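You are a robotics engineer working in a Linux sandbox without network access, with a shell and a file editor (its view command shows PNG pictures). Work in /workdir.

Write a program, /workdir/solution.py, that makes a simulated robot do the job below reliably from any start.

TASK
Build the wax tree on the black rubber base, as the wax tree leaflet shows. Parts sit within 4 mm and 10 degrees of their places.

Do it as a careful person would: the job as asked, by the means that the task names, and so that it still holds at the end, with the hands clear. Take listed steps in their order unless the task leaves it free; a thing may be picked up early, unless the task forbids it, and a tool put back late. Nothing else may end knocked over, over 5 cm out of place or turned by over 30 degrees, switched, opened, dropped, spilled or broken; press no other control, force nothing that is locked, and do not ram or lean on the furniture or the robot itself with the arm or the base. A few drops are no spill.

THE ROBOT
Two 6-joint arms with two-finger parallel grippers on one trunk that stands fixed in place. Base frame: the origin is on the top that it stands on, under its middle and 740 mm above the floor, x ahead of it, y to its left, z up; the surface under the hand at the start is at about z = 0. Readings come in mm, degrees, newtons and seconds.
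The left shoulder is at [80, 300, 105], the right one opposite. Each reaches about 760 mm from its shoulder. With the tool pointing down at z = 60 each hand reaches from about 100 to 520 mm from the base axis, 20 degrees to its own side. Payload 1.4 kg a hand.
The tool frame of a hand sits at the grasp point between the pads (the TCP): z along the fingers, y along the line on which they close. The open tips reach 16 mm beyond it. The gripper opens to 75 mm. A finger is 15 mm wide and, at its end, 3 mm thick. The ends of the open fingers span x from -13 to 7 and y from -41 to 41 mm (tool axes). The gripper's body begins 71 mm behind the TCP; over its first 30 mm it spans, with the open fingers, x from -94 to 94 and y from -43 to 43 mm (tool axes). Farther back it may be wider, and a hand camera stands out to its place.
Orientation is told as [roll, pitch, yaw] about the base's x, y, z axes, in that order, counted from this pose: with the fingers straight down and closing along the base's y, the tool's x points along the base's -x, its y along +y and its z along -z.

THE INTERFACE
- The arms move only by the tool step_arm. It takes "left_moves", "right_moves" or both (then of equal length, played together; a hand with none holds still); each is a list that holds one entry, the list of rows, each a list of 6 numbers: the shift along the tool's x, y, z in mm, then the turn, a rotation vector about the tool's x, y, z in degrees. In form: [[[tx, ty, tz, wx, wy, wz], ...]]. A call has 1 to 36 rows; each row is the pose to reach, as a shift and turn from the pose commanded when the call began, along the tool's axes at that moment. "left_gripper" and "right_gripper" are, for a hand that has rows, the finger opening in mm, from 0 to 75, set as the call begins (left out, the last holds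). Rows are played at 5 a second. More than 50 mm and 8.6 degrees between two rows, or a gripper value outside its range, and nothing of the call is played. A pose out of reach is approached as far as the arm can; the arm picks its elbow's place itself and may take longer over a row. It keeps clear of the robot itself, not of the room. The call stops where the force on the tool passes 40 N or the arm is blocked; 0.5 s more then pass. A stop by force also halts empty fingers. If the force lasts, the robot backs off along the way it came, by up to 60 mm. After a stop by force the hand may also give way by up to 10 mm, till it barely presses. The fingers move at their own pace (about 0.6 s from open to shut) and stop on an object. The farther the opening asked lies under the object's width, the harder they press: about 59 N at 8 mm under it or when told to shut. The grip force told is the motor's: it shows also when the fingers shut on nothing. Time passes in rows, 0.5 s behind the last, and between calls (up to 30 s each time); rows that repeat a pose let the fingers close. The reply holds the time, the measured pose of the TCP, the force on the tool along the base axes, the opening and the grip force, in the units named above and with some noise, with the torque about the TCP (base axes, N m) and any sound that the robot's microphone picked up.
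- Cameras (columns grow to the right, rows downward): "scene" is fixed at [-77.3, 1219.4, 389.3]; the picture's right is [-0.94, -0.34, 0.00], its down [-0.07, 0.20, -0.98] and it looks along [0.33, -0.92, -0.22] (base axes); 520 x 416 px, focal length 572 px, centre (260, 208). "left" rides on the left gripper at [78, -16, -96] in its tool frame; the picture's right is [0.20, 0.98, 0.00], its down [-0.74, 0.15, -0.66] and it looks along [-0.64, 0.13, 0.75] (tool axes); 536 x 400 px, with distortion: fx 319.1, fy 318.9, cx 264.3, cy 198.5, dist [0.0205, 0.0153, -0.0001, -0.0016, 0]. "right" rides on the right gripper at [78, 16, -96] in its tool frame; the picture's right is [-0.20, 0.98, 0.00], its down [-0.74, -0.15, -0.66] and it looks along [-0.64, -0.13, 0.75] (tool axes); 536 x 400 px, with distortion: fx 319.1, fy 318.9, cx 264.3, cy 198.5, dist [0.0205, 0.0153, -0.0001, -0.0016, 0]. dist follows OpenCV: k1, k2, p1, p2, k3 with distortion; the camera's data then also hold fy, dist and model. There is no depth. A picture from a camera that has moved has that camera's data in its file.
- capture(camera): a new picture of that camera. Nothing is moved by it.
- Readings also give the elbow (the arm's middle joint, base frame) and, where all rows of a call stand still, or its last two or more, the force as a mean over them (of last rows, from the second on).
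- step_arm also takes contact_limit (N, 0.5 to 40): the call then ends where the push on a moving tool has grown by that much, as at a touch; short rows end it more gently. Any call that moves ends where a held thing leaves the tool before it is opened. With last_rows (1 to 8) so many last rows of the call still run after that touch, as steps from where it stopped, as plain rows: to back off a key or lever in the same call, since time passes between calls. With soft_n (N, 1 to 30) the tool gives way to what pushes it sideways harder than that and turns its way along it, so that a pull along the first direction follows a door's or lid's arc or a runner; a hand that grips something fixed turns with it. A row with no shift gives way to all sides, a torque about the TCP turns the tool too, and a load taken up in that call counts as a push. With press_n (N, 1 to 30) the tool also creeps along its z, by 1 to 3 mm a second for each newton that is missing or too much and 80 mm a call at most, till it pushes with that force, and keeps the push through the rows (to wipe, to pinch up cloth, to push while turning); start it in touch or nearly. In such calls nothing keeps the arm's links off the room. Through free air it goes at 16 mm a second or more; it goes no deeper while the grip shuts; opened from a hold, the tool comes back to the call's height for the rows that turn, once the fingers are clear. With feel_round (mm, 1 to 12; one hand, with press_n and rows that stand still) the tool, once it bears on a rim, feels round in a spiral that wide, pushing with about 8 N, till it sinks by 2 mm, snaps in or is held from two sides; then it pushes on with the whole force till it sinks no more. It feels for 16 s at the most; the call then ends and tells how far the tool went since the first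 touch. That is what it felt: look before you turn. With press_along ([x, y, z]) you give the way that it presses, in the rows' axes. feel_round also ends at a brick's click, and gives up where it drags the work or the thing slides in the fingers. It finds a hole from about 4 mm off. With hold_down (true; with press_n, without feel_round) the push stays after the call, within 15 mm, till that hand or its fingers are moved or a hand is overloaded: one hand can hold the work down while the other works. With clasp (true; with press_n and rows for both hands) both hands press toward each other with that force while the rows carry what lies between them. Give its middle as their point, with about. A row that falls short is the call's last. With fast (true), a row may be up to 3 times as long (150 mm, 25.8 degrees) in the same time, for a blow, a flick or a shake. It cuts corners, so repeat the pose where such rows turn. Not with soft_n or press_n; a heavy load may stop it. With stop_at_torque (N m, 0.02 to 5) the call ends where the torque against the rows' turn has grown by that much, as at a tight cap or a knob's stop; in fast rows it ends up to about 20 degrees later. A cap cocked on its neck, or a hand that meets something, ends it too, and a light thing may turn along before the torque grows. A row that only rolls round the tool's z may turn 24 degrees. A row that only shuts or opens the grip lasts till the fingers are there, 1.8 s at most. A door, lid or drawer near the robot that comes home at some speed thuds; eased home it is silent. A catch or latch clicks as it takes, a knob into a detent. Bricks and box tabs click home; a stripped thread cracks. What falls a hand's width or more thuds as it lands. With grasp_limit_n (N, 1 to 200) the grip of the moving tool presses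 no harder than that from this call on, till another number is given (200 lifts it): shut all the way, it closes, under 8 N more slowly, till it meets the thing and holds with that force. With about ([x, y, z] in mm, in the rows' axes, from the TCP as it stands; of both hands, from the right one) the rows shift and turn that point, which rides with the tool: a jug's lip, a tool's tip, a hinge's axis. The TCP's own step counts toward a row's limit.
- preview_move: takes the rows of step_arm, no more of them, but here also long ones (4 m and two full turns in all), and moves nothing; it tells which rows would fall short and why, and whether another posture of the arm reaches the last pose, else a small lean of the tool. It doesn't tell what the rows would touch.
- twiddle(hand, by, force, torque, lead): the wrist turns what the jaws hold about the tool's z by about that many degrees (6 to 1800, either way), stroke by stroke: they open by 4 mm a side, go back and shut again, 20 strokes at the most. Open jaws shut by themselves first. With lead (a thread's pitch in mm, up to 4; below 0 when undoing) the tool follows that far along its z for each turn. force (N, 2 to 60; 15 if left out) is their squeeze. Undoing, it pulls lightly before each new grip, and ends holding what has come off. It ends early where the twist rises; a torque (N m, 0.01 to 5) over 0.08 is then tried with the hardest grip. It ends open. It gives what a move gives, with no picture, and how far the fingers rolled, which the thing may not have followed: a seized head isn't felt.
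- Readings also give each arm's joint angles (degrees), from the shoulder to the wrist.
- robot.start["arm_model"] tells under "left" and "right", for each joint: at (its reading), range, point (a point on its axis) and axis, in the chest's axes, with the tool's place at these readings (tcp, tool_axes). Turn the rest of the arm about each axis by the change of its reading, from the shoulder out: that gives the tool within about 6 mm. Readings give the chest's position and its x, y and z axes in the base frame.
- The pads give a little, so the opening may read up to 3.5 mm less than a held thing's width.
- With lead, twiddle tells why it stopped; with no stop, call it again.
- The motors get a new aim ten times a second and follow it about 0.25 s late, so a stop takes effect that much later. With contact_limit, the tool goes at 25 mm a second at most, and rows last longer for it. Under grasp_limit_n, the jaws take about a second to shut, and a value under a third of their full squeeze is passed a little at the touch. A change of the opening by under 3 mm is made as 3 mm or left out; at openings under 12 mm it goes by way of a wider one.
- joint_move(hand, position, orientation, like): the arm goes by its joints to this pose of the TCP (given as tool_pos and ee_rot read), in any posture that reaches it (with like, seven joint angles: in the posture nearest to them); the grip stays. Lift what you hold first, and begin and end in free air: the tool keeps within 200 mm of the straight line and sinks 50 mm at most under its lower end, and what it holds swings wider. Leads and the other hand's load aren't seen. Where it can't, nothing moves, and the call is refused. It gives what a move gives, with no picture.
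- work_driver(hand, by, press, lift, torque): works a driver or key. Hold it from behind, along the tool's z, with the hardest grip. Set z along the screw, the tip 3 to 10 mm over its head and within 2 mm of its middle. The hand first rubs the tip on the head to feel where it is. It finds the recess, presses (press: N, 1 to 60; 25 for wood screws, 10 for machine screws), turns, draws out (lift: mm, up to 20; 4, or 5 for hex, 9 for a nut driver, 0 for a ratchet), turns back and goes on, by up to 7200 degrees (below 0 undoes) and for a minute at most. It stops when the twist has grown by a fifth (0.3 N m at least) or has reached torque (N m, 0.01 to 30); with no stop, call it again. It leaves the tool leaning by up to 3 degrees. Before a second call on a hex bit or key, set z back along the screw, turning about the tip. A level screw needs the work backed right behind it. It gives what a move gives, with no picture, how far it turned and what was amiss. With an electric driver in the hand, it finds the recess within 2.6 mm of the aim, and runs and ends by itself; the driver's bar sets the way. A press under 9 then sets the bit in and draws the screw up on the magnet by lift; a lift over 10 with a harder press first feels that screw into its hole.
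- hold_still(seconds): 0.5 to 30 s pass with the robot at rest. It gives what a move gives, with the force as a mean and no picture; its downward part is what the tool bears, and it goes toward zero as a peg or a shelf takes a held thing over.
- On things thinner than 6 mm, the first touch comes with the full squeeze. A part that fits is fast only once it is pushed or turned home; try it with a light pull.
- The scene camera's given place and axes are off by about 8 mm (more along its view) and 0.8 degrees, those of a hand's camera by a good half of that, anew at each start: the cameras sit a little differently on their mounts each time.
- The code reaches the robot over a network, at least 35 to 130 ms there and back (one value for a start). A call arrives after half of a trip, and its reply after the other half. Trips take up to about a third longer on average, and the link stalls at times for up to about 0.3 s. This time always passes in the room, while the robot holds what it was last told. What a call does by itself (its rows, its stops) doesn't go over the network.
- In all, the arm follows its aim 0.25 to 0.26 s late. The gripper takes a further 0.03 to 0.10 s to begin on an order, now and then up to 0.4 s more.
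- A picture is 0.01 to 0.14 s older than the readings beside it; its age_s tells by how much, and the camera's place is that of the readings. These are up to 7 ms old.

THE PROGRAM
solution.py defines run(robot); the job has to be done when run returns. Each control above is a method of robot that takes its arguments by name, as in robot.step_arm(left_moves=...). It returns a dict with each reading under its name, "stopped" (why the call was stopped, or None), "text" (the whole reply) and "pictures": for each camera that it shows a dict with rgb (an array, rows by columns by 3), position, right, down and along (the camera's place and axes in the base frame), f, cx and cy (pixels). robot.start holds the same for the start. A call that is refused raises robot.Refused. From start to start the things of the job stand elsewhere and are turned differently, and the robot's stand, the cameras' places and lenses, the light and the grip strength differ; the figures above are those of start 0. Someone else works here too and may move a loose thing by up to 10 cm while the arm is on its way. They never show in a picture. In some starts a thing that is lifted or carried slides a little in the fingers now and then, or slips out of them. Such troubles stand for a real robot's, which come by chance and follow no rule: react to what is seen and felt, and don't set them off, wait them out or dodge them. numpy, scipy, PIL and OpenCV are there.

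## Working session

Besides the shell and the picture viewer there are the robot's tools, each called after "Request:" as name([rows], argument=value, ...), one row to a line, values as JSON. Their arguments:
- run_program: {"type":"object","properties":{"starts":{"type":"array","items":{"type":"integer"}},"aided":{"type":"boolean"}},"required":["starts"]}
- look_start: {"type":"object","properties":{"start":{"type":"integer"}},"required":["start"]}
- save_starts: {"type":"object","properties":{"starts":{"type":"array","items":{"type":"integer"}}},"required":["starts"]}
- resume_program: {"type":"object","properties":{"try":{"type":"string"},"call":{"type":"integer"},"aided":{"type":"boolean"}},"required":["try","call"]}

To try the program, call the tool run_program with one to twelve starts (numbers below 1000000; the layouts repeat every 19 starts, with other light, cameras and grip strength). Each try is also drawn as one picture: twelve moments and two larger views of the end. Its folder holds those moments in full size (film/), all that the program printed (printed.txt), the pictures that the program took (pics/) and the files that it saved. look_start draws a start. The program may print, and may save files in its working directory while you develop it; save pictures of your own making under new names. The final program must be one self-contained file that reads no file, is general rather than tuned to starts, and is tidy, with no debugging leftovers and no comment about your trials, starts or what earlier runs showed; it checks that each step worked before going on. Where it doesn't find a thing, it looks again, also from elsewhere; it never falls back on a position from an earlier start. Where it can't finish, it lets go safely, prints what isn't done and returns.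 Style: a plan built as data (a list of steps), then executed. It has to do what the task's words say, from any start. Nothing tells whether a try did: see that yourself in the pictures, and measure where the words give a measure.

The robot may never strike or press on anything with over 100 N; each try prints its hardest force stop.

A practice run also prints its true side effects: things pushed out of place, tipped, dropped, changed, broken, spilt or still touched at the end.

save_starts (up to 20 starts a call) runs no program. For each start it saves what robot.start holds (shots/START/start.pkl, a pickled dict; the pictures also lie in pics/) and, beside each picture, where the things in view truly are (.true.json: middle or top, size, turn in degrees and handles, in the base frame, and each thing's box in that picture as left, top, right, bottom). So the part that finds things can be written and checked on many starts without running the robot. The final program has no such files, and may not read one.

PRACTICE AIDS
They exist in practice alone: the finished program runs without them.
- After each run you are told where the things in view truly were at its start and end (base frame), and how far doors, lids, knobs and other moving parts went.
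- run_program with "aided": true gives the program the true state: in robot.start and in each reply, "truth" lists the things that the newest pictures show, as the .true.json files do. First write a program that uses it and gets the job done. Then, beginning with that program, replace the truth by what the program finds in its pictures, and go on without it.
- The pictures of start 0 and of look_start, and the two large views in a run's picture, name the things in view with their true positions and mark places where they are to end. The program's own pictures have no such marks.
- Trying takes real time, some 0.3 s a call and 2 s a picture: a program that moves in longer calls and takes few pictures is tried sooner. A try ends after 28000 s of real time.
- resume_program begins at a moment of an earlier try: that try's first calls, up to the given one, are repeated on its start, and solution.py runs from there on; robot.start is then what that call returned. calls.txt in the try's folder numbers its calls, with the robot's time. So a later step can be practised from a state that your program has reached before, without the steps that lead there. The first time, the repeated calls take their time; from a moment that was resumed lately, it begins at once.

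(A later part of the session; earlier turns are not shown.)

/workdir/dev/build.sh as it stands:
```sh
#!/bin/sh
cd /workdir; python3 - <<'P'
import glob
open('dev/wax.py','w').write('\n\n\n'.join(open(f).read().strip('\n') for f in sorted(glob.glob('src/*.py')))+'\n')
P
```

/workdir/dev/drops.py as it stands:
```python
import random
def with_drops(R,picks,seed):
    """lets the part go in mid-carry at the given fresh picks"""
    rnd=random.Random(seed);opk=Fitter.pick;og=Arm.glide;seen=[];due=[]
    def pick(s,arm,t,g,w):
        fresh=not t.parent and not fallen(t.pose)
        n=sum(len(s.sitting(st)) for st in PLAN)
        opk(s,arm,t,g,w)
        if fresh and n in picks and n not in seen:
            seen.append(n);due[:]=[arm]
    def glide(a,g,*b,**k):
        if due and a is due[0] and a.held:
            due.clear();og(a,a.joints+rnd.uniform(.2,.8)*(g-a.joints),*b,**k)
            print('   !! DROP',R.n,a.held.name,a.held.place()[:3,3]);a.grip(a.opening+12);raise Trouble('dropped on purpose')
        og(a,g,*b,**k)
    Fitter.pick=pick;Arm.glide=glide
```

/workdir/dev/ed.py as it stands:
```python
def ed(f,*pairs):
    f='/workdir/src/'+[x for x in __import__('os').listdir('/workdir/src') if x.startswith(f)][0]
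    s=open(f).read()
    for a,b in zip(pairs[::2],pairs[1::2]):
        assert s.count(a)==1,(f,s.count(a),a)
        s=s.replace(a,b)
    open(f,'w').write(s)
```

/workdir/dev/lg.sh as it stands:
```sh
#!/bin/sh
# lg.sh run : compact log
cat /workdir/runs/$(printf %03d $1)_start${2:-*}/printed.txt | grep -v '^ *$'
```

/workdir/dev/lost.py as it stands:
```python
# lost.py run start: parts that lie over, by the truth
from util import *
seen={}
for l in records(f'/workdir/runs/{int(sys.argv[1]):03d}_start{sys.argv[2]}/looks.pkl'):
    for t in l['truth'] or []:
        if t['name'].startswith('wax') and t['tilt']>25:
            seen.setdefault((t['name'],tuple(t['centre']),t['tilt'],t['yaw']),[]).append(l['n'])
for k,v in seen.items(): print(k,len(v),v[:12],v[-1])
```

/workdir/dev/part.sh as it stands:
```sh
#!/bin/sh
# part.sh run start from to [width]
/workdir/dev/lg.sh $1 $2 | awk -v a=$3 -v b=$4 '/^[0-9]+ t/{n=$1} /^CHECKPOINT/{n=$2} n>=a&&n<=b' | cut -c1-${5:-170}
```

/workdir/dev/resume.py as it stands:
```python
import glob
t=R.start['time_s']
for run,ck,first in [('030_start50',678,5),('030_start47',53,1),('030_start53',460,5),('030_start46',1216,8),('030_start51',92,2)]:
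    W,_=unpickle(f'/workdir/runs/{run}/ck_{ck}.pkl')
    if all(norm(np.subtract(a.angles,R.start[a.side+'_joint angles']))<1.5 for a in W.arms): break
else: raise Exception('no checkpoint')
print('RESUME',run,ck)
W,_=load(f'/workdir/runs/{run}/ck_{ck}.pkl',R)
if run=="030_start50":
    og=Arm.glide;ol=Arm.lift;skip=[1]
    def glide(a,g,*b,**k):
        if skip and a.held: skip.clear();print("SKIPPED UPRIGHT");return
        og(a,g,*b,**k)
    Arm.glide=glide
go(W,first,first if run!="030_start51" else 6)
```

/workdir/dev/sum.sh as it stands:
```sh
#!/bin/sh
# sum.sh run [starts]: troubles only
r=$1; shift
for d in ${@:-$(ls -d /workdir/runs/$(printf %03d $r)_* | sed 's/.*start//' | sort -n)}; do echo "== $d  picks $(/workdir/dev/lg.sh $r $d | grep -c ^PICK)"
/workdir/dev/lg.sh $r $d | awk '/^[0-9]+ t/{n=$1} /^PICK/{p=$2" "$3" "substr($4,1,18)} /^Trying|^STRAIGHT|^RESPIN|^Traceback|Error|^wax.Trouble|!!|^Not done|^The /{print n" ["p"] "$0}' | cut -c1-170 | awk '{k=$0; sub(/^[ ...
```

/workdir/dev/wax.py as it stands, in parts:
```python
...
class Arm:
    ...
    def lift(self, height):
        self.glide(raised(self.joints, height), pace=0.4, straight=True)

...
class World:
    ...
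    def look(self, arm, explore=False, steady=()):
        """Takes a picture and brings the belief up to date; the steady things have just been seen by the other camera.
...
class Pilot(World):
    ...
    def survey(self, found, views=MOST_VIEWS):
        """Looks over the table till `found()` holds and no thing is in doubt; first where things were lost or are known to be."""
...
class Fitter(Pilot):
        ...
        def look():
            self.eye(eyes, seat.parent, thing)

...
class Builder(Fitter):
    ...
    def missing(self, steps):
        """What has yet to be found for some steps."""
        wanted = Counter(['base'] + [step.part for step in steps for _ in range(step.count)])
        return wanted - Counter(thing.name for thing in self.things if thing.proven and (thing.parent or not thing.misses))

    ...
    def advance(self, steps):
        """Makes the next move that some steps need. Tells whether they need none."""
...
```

```bash
cd /workdir && cat > dev/e31.py <<'E'
from ed import ed
ed('h_','''        if found():
            self.losses.clear()
''','')
ed('j_','''and feels whether they still hold anything."""''','''feels whether they still hold anything, and looks for what is gone."""''',
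'''                arm.lift(45)
            self.look(arm, explore=True)
''','''                arm.lift(45)
            self.look(arm, explore=True)
        self.survey(lambda: not self.missing(self.plan), self.MOST_VIEWS // 5)
''','''            return self.advance(hopeful)
''','''            if not self.missing(self.plan):
                self.losses.clear()
            return self.advance(hopeful)
''')
E
python3 dev/e31.py && sh dev/build.sh && sed -i 's/^go(W,first,first if/if run=="030_start51": W.losses=[np.array([370,152,100.])];W.recover();print([desc(t) for t in W.things if t.name=="wheel"])\ngo(W,first,first if/' dev/resume.py
```

```text
(no output)
```

Request:
resume_program(try="030_start47", call=53, aided=true)

```text
start 47: the program ran to its end; ended at 215 s after 82 calls; force stops 0; side effects: none; picture: runs/037_start47/film.png
truly, at the start (base frame, mm): rubber sprue base middle [349.0, 256.0, 13.0], turned 74.0 degrees; wax sprue button middle [271.0, 239.0, 9.0], turned -104.0 degrees; wax runner wheel middle [137.0, 475.0, 29.0], turned 146.0 degrees; wax ring pattern middle [271.0, 60.0, 24.0], turned -90.0 degrees; wax ring pattern middle [317.0, 60.0, 24.0], turned -90.0 degrees; wax ring pattern middle [363.0, 61.0, 24.0], turned -90.0 degrees; wax ring pattern middle [409.0, 61.0, 24.0], turned -90.0 degrees; wax ring pattern middle [455.0, 61.0, 24.0], turned -90.0 degrees; wax runner wheel middle [250.0, 499.0, 29.0], turned -46.0 degrees; wax crescent pattern middle [271.0, 110.0, 20.0], turned -90.0 degrees; wax crescent pattern middle [317.0, 110.0, 20.0], turned -90.0 degrees; wax crescent pattern middle [363.0, 111.0, 20.0], turned -90.0 degrees; wax crescent pattern middle [409.0, 111.0, 20.0], turned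 -90.0 degrees; wax crescent pattern middle [455.0, 111.0, 20.0], turned -90.0 degrees; wax runner wheel middle [413.0, 585.0, 29.0], turned 151.0 degrees; wax drop pattern middle [248.0, 388.0, 24.0], turned -83.0 degrees
truly, at the end (base frame, mm): rubber sprue base middle [349.0, 256.0, 13.0], turned 74.0 degrees; wax sprue button middle [349.0, 256.0, 29.0], turned -50.0 degrees; wax runner wheel middle [137.0, 475.0, 29.0], turned 146.0 degrees; wax ring pattern middle [271.0, 60.0, 24.0], turned -90.0 degrees; wax ring pattern middle [317.0, 60.0, 24.0], turned -90.0 degrees; wax ring pattern middle [363.0, 61.0, 24.0], turned -90.0 degrees; wax ring pattern middle [409.0, 61.0, 24.0], turned -90.0 degrees; wax ring pattern middle [455.0, 61.0, 24.0], turned -90.0 degrees; wax runner wheel middle [250.0, 499.0, 29.0], turned -46.0 degrees; wax crescent pattern middle [271.0, 110.0, 20.0], turned -90.0 degrees; wax crescent pattern middle [317.0, 110.0, 20.0], turned -90.0 degrees; wax crescent pattern middle [363.0, 111.0, 20.0], turned -90.0 degrees; wax crescent pattern middle [409.0, 111.0, 20.0], turned -90.0 degrees; wax crescent pattern middle [455.0, 111.0, 20.0], turned -90.0 degrees; wax runner wheel middle [413.0, 585.0, 29.0], turned 151.0 degrees; wax drop pattern middle [248.0, 388.0, 24.0], turned -83.0 degrees
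```

Request:
resume_program(try="030_start51", call=92, aided=true)

```text
start 51: the program ran to its end; ended at 1267 s after 954 calls; force stops 0; side effects: none; picture: runs/038_start51/film.png
truly, at the start (base frame, mm): rubber sprue base middle [349.0, 88.0, 13.0], turned -100.0 degrees; wax sprue button middle [191.0, -34.0, 21.0], turned -41.0 degrees; wax runner wheel middle [140.0, 201.0, 29.0], turned -47.0 degrees; wax ring pattern middle [136.0, -158.0, 24.0], turned -87.0 degrees; wax ring pattern middle [182.0, -155.0, 24.0], turned -87.0 degrees; wax runner wheel middle [232.0, 328.0, 29.0], turned 63.0 degrees; wax crescent pattern middle [133.0, -108.0, 20.0], turned -87.0 degrees; wax crescent pattern middle [179.0, -105.0, 20.0], turned -87.0 degrees; wax crescent pattern middle [225.0, -103.0, 20.0], turned -87.0 degrees; wax crescent pattern middle [271.0, -101.0, 20.0], turned -87.0 degrees; wax crescent pattern middle [317.0, -98.0, 20.0], turned -87.0 degrees; wax runner wheel middle [384.0, 316.0, 29.0], turned 95.0 degrees; wax drop pattern middle [258.0, 197.0, 24.0], turned -87.0 degrees; wax drop pattern middle [304.0, 199.0, 24.0], turned -87.0 degrees; wax drop pattern middle [350.0, 201.0, 24.0], turned -87.0 degrees; wax drop pattern middle [395.0, 203.0, 24.0], turned -87.0 degrees
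truly, at the end (base frame, mm): rubber sprue base middle [349.0, 88.0, 13.0], turned -100.0 degrees; wax runner wheel middle [352.0, 88.0, 158.0], turned 76.0 degrees; wax runner wheel middle [346.0, 87.0, 112.0], turned -65.0 degrees; wax crescent pattern middle [378.0, 83.0, 102.0], turned -104.0 degrees; wax crescent pattern middle [363.0, 116.0, 102.0], turned -29.0 degrees; wax crescent pattern middle [352.0, 58.0, 102.0], turned -175.0 degrees; wax drop pattern middle [258.0, 197.0, 24.0], turned -87.0 degrees; wax drop pattern middle [304.0, 199.0, 24.0], turned -87.0 degrees; wax drop pattern middle [350.0, 201.0, 24.0], turned -87.0 degrees; wax drop pattern middle [441.0, 205.0, 24.0], turned -87.0 degrees; wax star pattern middle [396.0, -29.0, 24.0], turned -146.0 degrees; pronged bar middle [350.0, -330.0, 9.0], turned 0.0 degrees; pronged bar middle [350.0, -274.0, 9.0], turned 0.0 degrees; pronged bar middle [350.0, -386.0, 9.0], turned 0.0 degrees; narrow pattern board middle [350.0, 201.0, 7.0], turned -87.0 degrees; wide pattern board middle [227.0, -128.0, 7.0], turned -87.0 degrees
```

```bash
cd /workdir && for r in 37 38; do sh dev/sum.sh $r | grep -v -E 'joints allow|stops so far' | cut -c1-150; done; sh dev/lg.sh 37 | grep -E '^PICK|SINK|PRESS|in hand|choose'; sh dev/lg.sh 38 | grep -E "^\['wheel|^PICK.*wheel"
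```

```text
== 47  picks 2
131 [73 left button(364.3,475.1] Not done ['set the first wheel on the button', 'set the rings into the first wheel', 'set the second wheel on the fir
TREE bu +0/0
== 51  picks 15
478 [395 left ring(346.8,52.7,39] Trying again: the ring is not where it should be.
536 [395 left ring(346.8,52.7,39] Trying again: no way is seen to set the rings into the first wheel.
   x3
966 [961 left wheel(141.0,199.3,] Trying again: the wheel is not where it should be.
1042 [988 left wheel(134.9,119.2,] Not done ['set the rings into the first wheel', 'set the drops into the third wheel', 'set the star on top']
TREE bu +0/0 | wh -2/0 | ri +13/9 +3/1 +4/1 +4/8 | wh +2/0 | cr +2/0 +0/0 -2/5 -2/0 +0/3 | wh -0/0
choose cost 70 relay 4.7 s
PICK 53 left button(250.8,245.1,9.7 y77 l91.5 e6 m0) width 21.47853868925432 tilt 106
in hand [ 1.37  0.24  0.19  0.97 -1.57 -1.25]
choose cost 48  0.0 s
PICK 73 left button(364.3,475.1,10.0 y-162 l90.8 e10 m0) width 19 tilt 49
in hand [-1.85 -0.36  5.38 -2.36 -1.14 -2.94]
      SINK 6.9 [-0.1   1.36  0.04 -0.03  0.01  0.  ] F [ 0.9  0.  -0.7]
      PRESS 0 [ 0.    1.41  2.26 -3.67 -0.    0.  ] got [-0.02  1.31  2.61 -4.19 -0.04 -0.02] F [-0.4 -0.1  1.4]
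['wheel(226.8,326.5,-0.0 y26 l0.1 e2 m0)', 'wheel(140.1,199.5,0.0 y61 l0.1 e2 m0)', 'wheel(369.3,167.0,10.4 y61 l20.0 e2 m0)']
PICK 96 left wheel(369.3,167.0,10.4 y61 l20.0 e2 m0) width 19 tilt 25
PICK 671 left wheel(227.5,326.3,0.0 y26 l0.1 e6 m0) width 19 tilt 25
PICK 961 left wheel(141.0,199.3,0.1 y61 l0.0 e10 m0) width 19 tilt 10
PICK 988 left wheel(134.9,119.2,0.1 y56 l0.1 e4 m0) width 19 tilt 25
```

```bash
cd /workdir; ls; ls runs | tail -20; cat dev/fresh.py; cat solution.py | head -40
```

```text
dev
pics
runs
shots
solution.py
src
src_020
src_021
src_025
src_030
start0
v
x
029_start42
029_start43
029_start44
029_start45
030_start46
030_start47
030_start48
030_start49
030_start50
030_start51
030_start52
030_start53
031_start50
032_start50
033_start47
034_start53
035_start46
036_start51
037_start47
038_start51
exec(open('/workdir/dev/drops.py').read())
seed=int(R.start['pictures']['left']['rgb'].sum())
rr=random.Random(seed)
with_drops(R,[rr.choice([0,1,7,13,19]),rr.choice([2,3,4,5,6,8,9,10,11,12,14,15,16,17,18])],seed)
wax.run(R)
import sys; sys.path.insert(0,'/workdir/dev')
from util import *
import traceback
def go(W,first,last=8):
    for count in range(first,last+1):
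        if not W.do(W.plan[:count]): break
    W.persist(W.withdraw,4)
    print('Not done',[s.title for s in W.plan if not W.holds(s)])
def run(robot):
    R=Rec(robot);instrument(R)
    try:
        if robot.start['time_s']>0: exec(open('/workdir/dev/resume.py').read(),dict(globals(),R=R))
        else: exec(open('/workdir/dev/fresh.py').read(),dict(globals(),R=R))
    except Exception: traceback.print_exc(file=sys.stdout)
    print('\n'*60+' '*3000)
```

```bash
cd /workdir; sh dev/part.sh 38 51 340 540 220 | head -150; OMP_NUM_THREADS=1 python dev/lost.py 38 51
```

```text
340 t374.0 look l ba1.00/35/1 wh0.98/65/1 dr1.00/24/1 dr0.94/32/0 ri*0.96/45/8 dr1.00/30/3 ri0.95/20/2 ri0.95/43/3 ri0.88/17/2
      in seat [ 0.43  1.14 15.24  0.14 -0.51 -0.96] sd [0.15 0.07 0.11] on [345.66  84.52  37.85   0.16   0.1  109.78]
      error [ 2.84 -1.84 -0.21  0.25 -0.11  0.66]
      nudge [ 0.    0.    0.    0.    0.   -0.79] got [-0.03 -0.   -0.    0.    0.08 -0.8 ]
342 t375.9 look r wh0.98/209/1 ba1.00/65/1 ri0.99/138/3 ri*0.88/54/1 ri0.88/57/4 ri0.96/68/1 dr1.00/23/0 dr1.00/38/1 dr0.97/36/0 le1.00/52/2 dr1.00/33/1 dr1.00/20/1
      in seat [ 0.44  0.28 15.25 -0.27 -0.58 -0.22] sd [0.18 0.07 0.13] on [345.65  84.51  37.85   0.16   0.11 109.78]
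343 t375.9 look l ba1.00/34/1 wh0.98/65/1 dr1.00/24/1 dr0.97/32/0 ri*1.00/43/6 dr1.00/30/1 ri1.00/20/2 ri0.98/43/6 ri0.89/18/2
      in seat [ 0.38  0.29 15.24 -0.26 -0.41 -0.19] sd [0.14 0.06 0.1 ] on [345.65  84.52  37.85   0.16   0.11 109.77]
      error [ 0.96  1.03 -0.21  0.54  0.02  0.13]
      nudge [ 0.    0.    0.   -0.08  0.    0.  ] got [ 0.01  0.    0.02 -0.09 -0.01 -0.  ]
345 t377.3 look r wh0.97/207/1 ba1.00/63/1 ri0.98/141/2 ri*0.88/53/1 ri0.91/55/2 ri0.99/68/2 dr1.00/23/1 dr1.00/38/1 dr0.97/36/0 le1.00/52/1 dr1.00/33/1 dr1.00/20/1
      in seat [ 0.58  0.33 15.29 -0.27 -0.51 -0.16] sd [0.17 0.07 0.13] on [345.64  84.51  37.85   0.17   0.12 109.77]
346 t377.3 look l ba1.00/36/1 wh1.00/65/1 dr1.00/24/1 dr1.00/32/1 ri*0.98/41/3 dr1.00/30/1 ri1.00/19/2 ri0.95/42/5 ri0.89/18/2
      in seat [ 0.49  0.34 15.31 -0.26 -0.4  -0.14] sd [0.13 0.06 0.1 ] on [345.64  84.53  37.84   0.17   0.12 109.77]
      nudge [0.   1.28 0.   0.   0.   0.  ] got [-0.01  0.71  0.1  -0.02  0.    0.02]
      SINK 10.5 [-0.01  0.71  0.1  -0.02  0.    0.02] F [-0.2 -1.  -1.2]
348 t379.3 look r wh0.98/209/0 ba0.97/71/1 ri0.99/144/2 ri*0.90/52/0 ri0.91/49/1 ri1.00/62/1 dr1.00/22/1 dr1.00/39/0 dr0.97/36/0 le1.00/53/1 dr1.00/34/0 dr1.00/16/1
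      in seat [-0.2  -0.09  9.29 -0.6  -0.   -0.12] sd [0.43 0.12 0.2 ] on [345.47  84.51  37.87   0.19   0.14 109.73]
349 t379.3 look l ba1.00/35/0 wh1.00/66/2 dr1.00/24/1 dr1.00/32/2 ri*0.98/41/2 dr1.00/30/2 ri1.00/18/1 ri0.96/46/6 ri0.83/18/3
      in seat [-0.5  -0.03  9.21 -0.5   0.7  -0.1 ] sd [0.18 0.1  0.14] on [345.6   84.55  37.83   0.17   0.14 109.76]
      nudge [0.   0.54 0.   0.   0.   0.  ] got [-0.03  0.43  0.01 -0.   -0.01 -0.01]
      SINK 4.4 [-0.03  0.43  0.01 -0.   -0.01 -0.01] F [0.  0.7 0. ]
351 t380.6 look r wh0.93/207/2 ba0.96/69/1 0.86/151/70 ri0.86/151/9 ri*0.90/51/1 1.00/39/148 ri1.00/39/15 1.00/76/368 1.00/76/35 ri1.00/76/10 dr1.00/27/1 dr0.97/39/1 dr1.00/36/0 le1.00/52/1 dr0.94/34/0 dr1.00/15/1
      in seat [-0.1   0.12  5.64 -0.61  0.75 -1.52] sd [0.52 0.14 0.23] on [345.81  84.33  37.82   0.16   0.24 111.06]
352 t380.6 look l ba1.00/35/1 wh0.98/65/1 dr1.00/24/1 dr1.00/32/2 ri*0.95/38/2 dr1.00/30/1 ri0.97/30/8 ri0.92/37/8 ri0.90/30/3
      in seat [-0.37  0.18  5.6  -0.54  1.44 -1.46] sd [0.23 0.12 0.17] on [345.83  84.32  37.81   0.14   0.12 111.02]
      grip (np.float64(10.899999999999999),) 10.6 0.0
      grip (np.float64(19.6),) 19.8 0.1
355 t383.2 look r wh0.98/184/0 ba0.96/71/0 ri0.99/138/12 ri0.96/67/2 ri0.96/27/11 ri0.95/79/1 dr1.00/27/1 dr0.97/39/1 dr0.97/36/1 le1.00/52/1 dr1.00/34/1
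      in seat [-0.49 -0.03 -0.17  0.02 -0.72 -1.08] sd [0.38 0.14 0.31] on [345.91  84.3   37.78   0.01   0.33 110.97]
356 t383.2 look l ba1.00/34/2 wh0.94/63/1 dr1.00/24/1 dr0.97/32/1 ri0.98/45/3 dr0.97/30/1 ri0.92/26/27 ri0.92/36/6 ri0.85/27/5
      in seat [-0.48 -0.03 -0.31  0.1  -0.09 -1.19] sd [0.26 0.13 0.15] on [345.91  84.31  37.76   0.03   0.27 111.01]
      glide right [58. 34. 59. 60. -9. 20.] err [-0.06 -0.34  0.1   0.1   0.04 -0.09] [322. 105. 135.] F [0.7 0.3 0. ]
358 t385.8 look r wh0.98/148/0 ba1.00/43/0 ri0.98/102/3 ri0.95/60/1 ri0.91/88/19 ri0.93/71/4 dr1.00/31/1 le1.00/59/2 dr0.93/30/1 dr1.00/28/1 dr1.00/21/1
      in seat [-0.55 -0.07 -0.39 -0.07  0.03 -1.22] sd [0.26 0.12 0.18] on [345.91  84.15  37.74   0.03   0.36 110.94]
359 t385.8 look l ba1.00/34/1 wh0.96/80/1 dr1.00/24/1 dr1.00/32/1 ri0.99/73/5 dr0.97/30/1 ri0.73/26/15 ri0.94/35/6 ri0.88/24/4
      in seat [-0.57 -0.05 -0.24 -0.04 -0.05 -1.34] sd [0.21 0.11 0.13] on [345.87  84.12  37.84   0.03   0.18 111.01]
CHECKPOINT 359
TREE bu +0/0 | wh +3/0 | ri +5/6 +0/6 -1/0 -0/6
choose cost 11  0.0 s
PICK 359 right ring(316.7,-152.2,5.0 y93 l0.2 e9 m0) width 6 tilt 30
      glide right [ 20.  -0. 110.  61.  30. -70.] err [-0.02  0.08  0.06  0.28 -0.16  0.34] [ 316. -159.  105.] F [-0.2  0.5 -0.3]
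361 t390.1 look r ri0.98/57/4 cr1.00/44/1 cr0.98/41/2 ba0.83/29/3 cr1.00/41/1 wh0.87/63/4 cr0.98/41/1 st0.98/59/2 le1.00/57/3 ri0.88/25/6 ri0.91/11/5
      glide right [ 20.   1. 116.  53.  30. -70.] err [-0.02 -0.15  0.02  0.25 -0.14 -0.25] [ 316. -158.   73.] F [-0.3  0.2  0.8]
363 t392.2 look r ri1.00/75/3 cr1.00/42/1 cr0.98/42/3 cr0.98/50/2 ba0.89/36/6 wh0.89/62/0 cr1.00/39/1 st0.92/53/1 le1.00/58/2 ri0.81/26/5 ri0.66/32/7
      glide right [ 20.   3. 121.  46.  30. -70.] err [-0.07  0.01 -0.26  0.52 -0.04 -0.27] [ 317. -158.   44.] F [-0.4 -0.2 -1. ]
365 t394.0 look r ri0.95/75/1 cr0.88/33/2 cr0.91/46/1 cr1.00/47/2 ba0.75/36/2 cr0.90/20/2 wh0.97/60/2 st1.00/22/3 le1.00/58/2 ri0.92/26/2 ri0.75/28/3
      error [ 1.25  1.15 -2.55  0.23 -0.4  -0.05]
      nudge [ 0.    0.85 -0.   -0.    0.32 -1.85] got [ 0.01  1.02  0.01 -0.02  0.18 -1.92]
367 t396.0 look r ri1.00/77/1 cr0.90/31/1 cr1.00/45/2 cr0.96/50/2 cr0.96/28/1 wh0.98/51/0 st0.96/25/3 le1.00/58/3 ri0.93/27/1 ri0.66/32/3
      grip (0,) 8.0 27.8
369 t398.2 look r ri*0.97/39/1 cr0.98/47/2 cr0.94/47/2 cr0.93/28/1 st0.94/62/1 le1.00/58/2 ri0.77/22/4
      glide right [ 20.   1. 111.  60.  30. -72.] err [-0.17  0.12  0.02 -0.22  0.04 -0.11] [ 318. -158.   94.] F [-1.   0.3 -0.1]
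371 t400.8 look r ri*0.93/62/1 cr0.97/36/2 cr1.00/44/4 ba0.87/38/1 cr1.00/42/1 st0.97/63/1 cr0.98/42/1 le1.00/58/2 ri0.86/21/18
in hand [-0.55 -0.25 -0.57  0.14 -1.53 -0.62]
      glide right [ 55.  31.  64.  66. -20.  50.] err [-0.13 -0.19  0.02  0.11  0.23 -0.37] [341.  52. 128.] F [-0.3 -1.   0.2]
374 t406.5 look r wh0.97/119/1 ba1.00/39/0 ri*0.86/58/5 ri0.95/78/2 ri1.00/43/2 ri0.92/88/13 ri0.91/67/2 st0.97/68/2 le1.00/38/1 dr0.93/30/1 dr1.00/29/1
      in seat [-0.89 -1.22 52.13 -0.38  0.04  0.65] sd [0.39 0.15 0.23] on [345.77  84.09  37.95   0.04   0.26 110.99]
375 t406.5 look r wh0.97/120/2 ba1.00/39/0 ri*0.88/58/2 ri0.95/74/2 ri1.00/39/1 ri0.90/94/7 ri0.91/67/1 st0.97/68/1 le1.00/38/1 dr0.93/30/1 dr1.00/29/0
      in seat [-0.77 -1.25 52.09 -0.54 -0.21  0.81] sd [0.36 0.13 0.22] on [345.76  84.11  37.96   0.06   0.25 110.99]
376 t406.5 look l ba1.00/35/1 wh0.94/82/2 dr1.00/24/1 dr1.00/32/1 ri0.96/73/2 dr0.97/30/2 ri0.84/25/9 ri0.95/37/5 ri0.82/22/3 ri*0.85/29/2
      in seat [-1.32 -1.17 52.45 -0.55 -0.06  0.81] sd [0.21 0.12 0.16] on [345.79  84.12  37.95   0.04   0.22 110.99]
      glide right [ 55.  29.  75.  55. -20.  50.] err [ 0.07  0.29  0.15 -0.36 -0.11 -0.15] [343.  54.  91.] F [ 0.  -0.4 -0.5]
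378 t409.1 look r wh0.97/197/1 ba0.95/56/1 ri0.99/148/3 ri1.00/65/1 ri*0.90/62/1 ri0.91/91/6 ri1.00/65/1 st0.99/77/0 le1.00/31/1 dr1.00/36/1 dr1.00/32/1
      in seat [ 0.53  1.8  15.76  0.78 -1.    0.22] sd [0.21 0.08 0.16] on [345.79  84.12  37.95   0.06   0.23 110.99]
379 t409.1 look l ba1.00/34/1 wh0.94/82/1 dr1.00/24/1 dr0.97/32/1 ri0.98/63/2 dr1.00/30/2 ri0.88/25/7 ri0.94/35/4 ri0.90/21/4 ri*1.00/9/2
      in seat [ 0.71  1.77 15.65  0.78 -0.93  0.24] sd [0.32 0.09 0.22] on [345.8   84.14  37.95   0.04   0.21 110.99]
      error [-0.65 -4.2  -0.72 -0.    0.24 -0.16]
      nudge [ 0.    0.23  0.    0.    0.   -1.03] got [ 0.03  0.23  0.01 -0.01 -0.03 -1.02]
381 t411.1 look r wh0.95/200/1 ba0.94/52/1 ri0.98/153/2 ri0.99/70/1 ri*0.91/58/2 ri0.92/90/5 ri0.97/71/2 st0.99/78/0 le1.00/32/1 dr1.00/36/1 dr0.97/32/1
      in seat [ 0.61  0.6  14.01  0.07 -0.8   1.23] sd [0.32 0.08 0.21] on [345.8   84.16  37.96   0.06   0.21 110.99]
382 t411.1 look l ba1.00/35/1 wh0.93/82/2 dr1.00/24/1 dr1.00/32/1 ri0.97/63/2 dr1.00/30/1 ri0.88/25/6 ri0.85/34/4 ri0.86/21/4 ri*0.80/10/3
      in seat [ 0.9   0.56 13.83  0.06 -0.79  1.24] sd [0.33 0.08 0.22] on [345.82  84.16  37.95   0.04   0.2  110.99]
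      error [-2.12 -0.07  0.01  0.4   0.27 -0.84]
      nudge [ 0.   -0.    0.    0.    0.19 -0.39] got [ 0.05 -0.01  0.    0.01  0.13 -0.4 ]
384 t412.5 look r wh0.97/196/1 ba0.98/55/1 ri0.98/150/2 ri0.96/68/1 ri*0.90/58/2 ri0.93/93/4 ri1.00/70/2 st0.99/78/0 le1.00/33/1 dr0.94/35/1 dr1.00/32/1
      in seat [ 0.5   0.52 13.75 -0.09 -0.66  1.72] sd [0.32 0.08 0.22] on [345.82  84.17  37.95   0.06   0.2  111.  ]
385 t412.5 look l ba1.00/35/1 wh0.94/81/1 dr1.00/24/1 dr1.00/32/1 ri0.95/62/2 dr1.00/30/1 ri0.92/25/5 ri0.88/34/3 ri0.86/21/3 ri*0.82/11/1
      in seat [ 0.37  0.53 13.84 -0.1  -0.6   1.72] sd [0.3  0.08 0.21] on [345.83  84.18  37.95   0.05   0.19 111.  ]
      nudge [0.   1.18 0.   0.   0.   0.  ] got [-0.06  1.08  0.07 -0.02 -0.01  0.  ]
      SINK 9.0 [-0.06  1.08  0.07 -0.02 -0.01  0.  ] F [ 0.7 -0.1  1.5]
387 t414.5 look r wh0.93/209/1 ba0.98/60/2 1.00/153/140 ri1.00/153/14 0.95/76/108 ri0.95/76/10 ri*0.89/47/3 ri0.91/85/16 0.92/64/39 ri0.92/64/3 st1.00/81/0 le1.00/27/1 dr0.92/26/1 dr0.97/31/1
      in seat [ 0.63 -0.39  5.26 -1.43 -0.66  2.42] sd [0.56 0.13 0.27] on [345.61  84.27  37.99   0.5    0.09 110.31]
388 t414.5 look l ba1.00/35/1 wh0.96/82/3 dr1.00/24/0 dr1.00/32/1 ri0.98/57/5 dr1.00/30/2 ri0.83/23/8 ri0.97/38/4 ri0.84/19/4 ri*1.00/11/3
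      in seat [ 0.13 -0.38  5.42 -1.42  0.2   2.43] sd [0.37 0.12 0.26] on [345.8   84.3   37.95   0.38  -0.07 110.32]
      grip (np.float64(11.3),) 11.8 0.0
      grip (np.float64(20.0),) 19.8 0.0
391 t417.0 look r wh0.99/203/1 ba0.95/60/1 ri1.00/157/2 ri0.99/71/3 0.86/66/27 ri0.86/66/22 ri0.91/81/16 ri1.00/20/1 st1.00/81/0 le1.00/33/0 dr0.96/26/2 dr0.94/31/1
      in seat [ 0.13 -0.53 -2.06 -1.22 14.89  2.98] sd [0.5  0.17 0.27] on [345.65  84.26  37.96   0.53  -0.09 110.33]
392 t417.0 look l ba1.00/37/1 wh0.96/81/2 dr1.00/24/0 dr1.00/32/3 ri0.92/50/5 dr0.97/30/0 ri0.83/24/9 ri0.98/42/4 ri0.79/19/4
      in seat [ 0.15 -0.55 -2.03 -1.22 14.96  2.99] sd [0.5  0.17 0.27] on [345.79  84.3   37.91   0.44  -0.18 110.32]
      glide right [ 55.  32.  63.  67. -20.  49.] err [-0.07 -0.18  0.11 -0.39  0.01 -0.09] [343.  54. 132.] F [0.2 0.  0. ]
394 t419.6 look r wh0.97/107/1 ri0.98/59/2 ri0.97/36/2 ri0.97/59/9 ri0.88/92/8 ri0.91/64/2 st0.97/67/1 le1.00/66/0 dr1.00/30/1 dr0.93/28/0
      in seat [-0.28 -0.5  -1.97 -1.73 13.51  2.19] sd [0.46 0.13 0.26] on [345.84  84.14  37.87   0.37   0.06 110.29]
395 t419.6 look l ba1.00/35/1 wh0.96/80/1 dr1.00/24/0 dr1.00/32/1 ri0.92/49/5 dr1.00/30/2 ri0.87/23/8 ri1.00/41/3 ri0.84/19/3
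      in seat [-0.28 -0.51 -1.96 -1.75 13.55  2.19] sd [0.46 0.13 0.26] on [345.87  84.2   37.88   0.33  -0.03 110.29]
CHECKPOINT 395
TREE bu -0/0 | wh -2/0 | ri +4/6 -1/6 -1/4 +0/8 +2/14(b0.6 h-2.0)
PICK 395 left ring(346.8,52.7,39.2 y4 l13.8 e13 m0) width 6 tilt 45
      glide right [ 20. -28. 110.  84.   0.   0.] err [-0.17 -0.04 -0.09  0.19 -0.17  0.18] [ 194. -256.  189.] F [ 0.3  1.  -0.2]
      glide right [  0. -28. 110.  84.   0.   0.] err [-0.23  0.02 -0.11  0.1  -0.46  0.39] [ 202. -307.  189.] F [-0.1 -0.2  2.1]
      glide left [-12.  -8. 106.  56. -11.  10.] err [ 0.1  -0.03  0.05 -0.11 -0.15  0.23] [343. 208. 163.] F [ 0.5 -0.4 -0.8]
      glide left [-46.  10.  92.  56.  24. -45.] err [-0.15  0.14 -0.42 -0.12 -0.18  0.17] [348.  50. 138.] F [-0.1  0.5  1. ]
400 t433.2 look l wh0.95/108/2 ri1.00/56/3 ri0.89/57/6 ri0.97/61/19 ri0.91/87/1 ri0.88/82/1 st1.00/30/1 le1.00/82/3 dr0.96/28/1 dr0.96/26/0
      glide left [-47.   9. 101.  46.  26. -45.] err [-0.02  0.19 -0.3   0.39  0.02 -0.3 ] [346.  54. 106.] F [ 0.2 -0.5  0.3]
402 t435.1 look l wh0.94/181/3 ba1.00/44/0 ri1.00/147/6 ri0.86/70/9 ri0.96/68/3 ri0.96/78/1 ri0.86/86/1 st0.98/61/1 le1.00/85/1 dr1.00/31/2 dr0.97/29/1
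      glide left [-47.   9. 107.  39.  27. -45.] err [ 0.   -0.03 -0.07  0.39  0.28 -0.05] [345.  55.  79.] F [-0.3  0.2 -0.3]
404 t437.0 look l wh0.97/181/0 ba0.90/73/2 ri0.99/163/4 ri0.89/76/7 ri0.96/82/2 ri0.90/21/1 ri0.93/73/8 st0.97/87/1 le1.00/69/1 dr0.97/34/0
      error [ 1.98 -4.39 -2.49 -0.93 -0.14 -0.16]
      nudge [ 0.    0.66  0.   -0.28  0.   -1.14] got [ 0.05  0.59  0.02 -0.17  0.01 -1.21]
406 t438.9 look l wh0.97/181/0 ba0.88/76/1 ri0.99/161/3 ri0.91/68/5 ri0.99/100/3 ri0.86/69/8 st1.00/89/0 le1.00/67/1 dr0.94/34/1
      grip (0,) 8.0 24.0
408 t440.7 look l wh0.97/195/0 ba0.88/76/1 ri0.98/164/6 ri*0.97/38/6 0.78/106/28 ri0.78/106/4 ri0.78/23/8 0.98/60/128 ri0.98/60/8 st0.99/89/1 le1.00/86/1 dr1.00/14/1 dr0.97/34/1
      grip (0,) 7.6 42.6
      glide left [-54.   7. 115.  31.  42. -47.] err [ 0.    0.16 -0.16 -0.05 -0.13  0.02] [339.  51.  75.] F [-0.5 -0.3 -0.2]
      glide left [-54.   5. 105.  43.  42. -47.] err [ 0.09 -0.01  0.09 -0.26 -0.03  0.02] [340.  50. 130.] F [0.6 0.1 0.3]
412 t447.1 look l wh0.85/102/10 ri*0.88/59/12 0.81/81/78 ri0.81/81/16 1.00/64/378 1.00/64/33 ri1.00/64/9 0.97/99/436 0.97/99/84 ri0.97/99/28 ri0.94/71/20 le1.00/82/15 dr0.94/33/9 dr1.00/26/1
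in hand [-0.89  0.77  1.13  2.17 -0.25  0.11]
      glide left [-53.   5. 104.  44.  39. -46.] err [-0.14  0.02 -0.35  0.37  0.07 -0.14] [339.  50. 130.] F [-0.2 -1.1 -0.7]
415 t448.7 look l wh0.93/113/4 ri*0.91/58/10 ri0.97/76/11 ri0.98/58/1 ri0.86/75/7 ri0.96/99/2 st0.94/18/13 le1.00/81/4 dr0.97/31/4 dr0.96/28/2
      in seat [-0.08 -1.2  54.48  0.27 -0.94 -0.64] sd [0.62 0.19 0.18] on [345.8   83.8   37.88   0.24   0.32 111.07]
      glide right [ 13. -28. 110.  84.   0.   0.] err [ 0.03  0.03 -0.11  0.19 -0.18  0.01] [ 198. -273.  189.] F [ 0.8 -0.3  0.6]
      glide right [ 12.  13. 101.  35.  48. -50.] err [ 0.05 -0.11 -0.1  -0.37 -0.34  0.5 ] [ 442. -120.  124.] F [0.3 0.6 0.4]
418 t455.3 look l wh0.91/114/5 ri*0.91/56/7 ri0.97/73/3 ri0.98/61/0 ri0.83/78/4 ri0.99/100/1 st0.88/17/5 le1.00/81/1 dr1.00/31/2 dr0.93/28/1
      in seat [ 0.46 -1.04 54.37  0.31 -1.24 -0.78] sd [0.55 0.17 0.16] on [345.77  83.67  37.9    0.25   0.32 111.13]
419 t455.3 look r st1.00/27/0 ba0.69/36/5 wh0.92/76/9 le1.00/70/1 ri*0.79/40/32 ri1.00/38/3 ri0.96/27/4 ri0.79/39/15 ri0.76/47/7 dr1.00/17/0 dr1.00/19/1
      in seat [ 0.43 -1.09 54.44  0.33 -1.21 -0.82] sd [0.95 0.22 0.34] on [345.95  83.66  37.8    0.2    0.3  111.16]
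      glide left [-53.   6. 112.  35.  38. -47.] err [-0.08  0.01  0.08  0.13 -0.06 -0.01] [338.  51.  90.] F [0.1 0.6 0.3]
421 t457.5 look l wh0.90/201/3 ri0.98/141/3 ri*0.91/46/7 ri1.00/71/3 ri1.00/70/3 ri0.97/61/3 st0.97/69/11 le1.00/83/1 dr0.94/33/1
      in seat [ 0.63 -0.22 14.18 -0.74 -0.86 -0.25] sd [0.65 0.14 0.2 ] on [345.77  83.47  37.84   0.2    0.31 111.24]
422 t457.5 look r st0.96/28/1 ba0.81/36/10 wh0.82/59/5 le1.00/70/1 ri*0.91/38/27 ri1.00/37/2 ri0.96/26/3 ri0.79/39/13 ri0.75/29/3 dr1.00/17/0 dr1.00/19/1
      in seat [ 0.6  -0.24 14.19 -0.72 -0.85 -0.29] sd [1.02 0.19 0.37] on [345.82  83.53  37.81   0.18   0.31 111.28]
      error [-0.43 -2.29 -1.28 -0.1   0.21  0.19]
      nudge [ 0.    0.33  0.    0.    0.   -0.52] got [ 0.02  0.4   0.02  0.   -0.02 -0.37]
424 t458.8 look l wh0.90/197/1 ri0.99/137/1 ri*0.98/55/2 ri0.99/78/1 ri1.00/60/3 ri1.00/59/2 st0.94/72/8 le1.00/83/1 dr0.97/34/1
      in seat [ 0.85 -0.12 11.5  -0.48 -0.84 -0.27] sd [0.59 0.13 0.2 ] on [345.98  83.46  37.83   0.17   0.32 111.32]
425 t458.8 look r st1.00/28/1 ba0.83/35/9 wh0.88/57/3 le1.00/70/0 ri*0.93/32/30 ri0.97/37/2 ri0.96/24/2 ri0.83/41/12 ri0.73/27/4 dr1.00/17/0 dr1.00/19/1
      in seat [ 0.83 -0.14 11.51 -0.47 -0.82 -0.29] sd [0.98 0.19 0.37] on [346.04  83.56  37.82   0.15   0.31 111.35]
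      error [-2.1  -1.5   0.42 -0.02  0.39  0.19]
      nudge [ 0.    0.    0.    0.   -0.18  0.  ] got [-0.05  0.01  0.    0.01 -0.08 -0.02]
427 t460.2 look l wh0.92/200/2 ri0.99/138/1 ri*1.00/46/3 ri0.99/73/1 ri1.00/60/2 ri1.00/59/2 st0.95/73/7 le1.00/83/1 dr0.94/34/1
      in seat [ 1.   -0.33 11.21 -0.45 -0.88 -0.45] sd [0.56 0.12 0.2 ] on [346.24  83.5   37.84   0.17   0.31 111.38]
428 t460.2 look r st1.00/28/1 wh0.86/58/3 le1.00/70/0 ri*0.93/31/36 ri0.97/38/2 ri0.96/26/2 ri0.85/41/11 ri0.69/27/3 dr1.00/17/1 dr0.95/19/1
      in seat [ 0.98 -0.33 11.22 -0.45 -0.86 -0.47] sd [0.97 0.18 0.37] on [346.28  83.63  37.83   0.15   0.3  111.41]
      error [-2.83 -0.66  0.61 -0.02  0.44  0.31]
      nudge [ 0.   -0.22  0.    0.11 -0.2   0.  ] got [ 0.02 -0.3  -0.01  0.21 -0.3   0.01]
430 t461.6 look l wh0.93/188/2 ri0.99/148/2 ri*1.00/49/1 ri1.00/77/2 ri1.00/60/2 ri0.98/57/2 st0.99/74/4 le1.00/82/1 dr0.97/33/1
      in seat [-0.16 -0.46 12.42 -0.69 -0.59 -0.59] sd [0.53 0.12 0.19] on [346.47  83.59  37.84   0.15   0.31 111.44]
431 t461.6 look r st1.00/28/1 ba0.83/35/8 wh0.89/60/2 le1.00/70/0 ri*0.90/34/31 ri0.97/39/3 ri0.96/27/2 ri0.92/40/8 ri0.68/29/5 dr1.00/18/0 dr1.00/19/1
      in seat [-0.17 -0.47 12.42 -0.68 -0.58 -0.6 ] sd [0.95 0.18 0.37] on [346.5   83.62  37.83   0.14   0.31 111.45]
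('wax ring pattern', (322.0, 71.0, 16.0), 70, -65.0) 288 [474, 475, 477, 478, 479, 480, 482, 484, 488, 490, 492, 494] 1042
```

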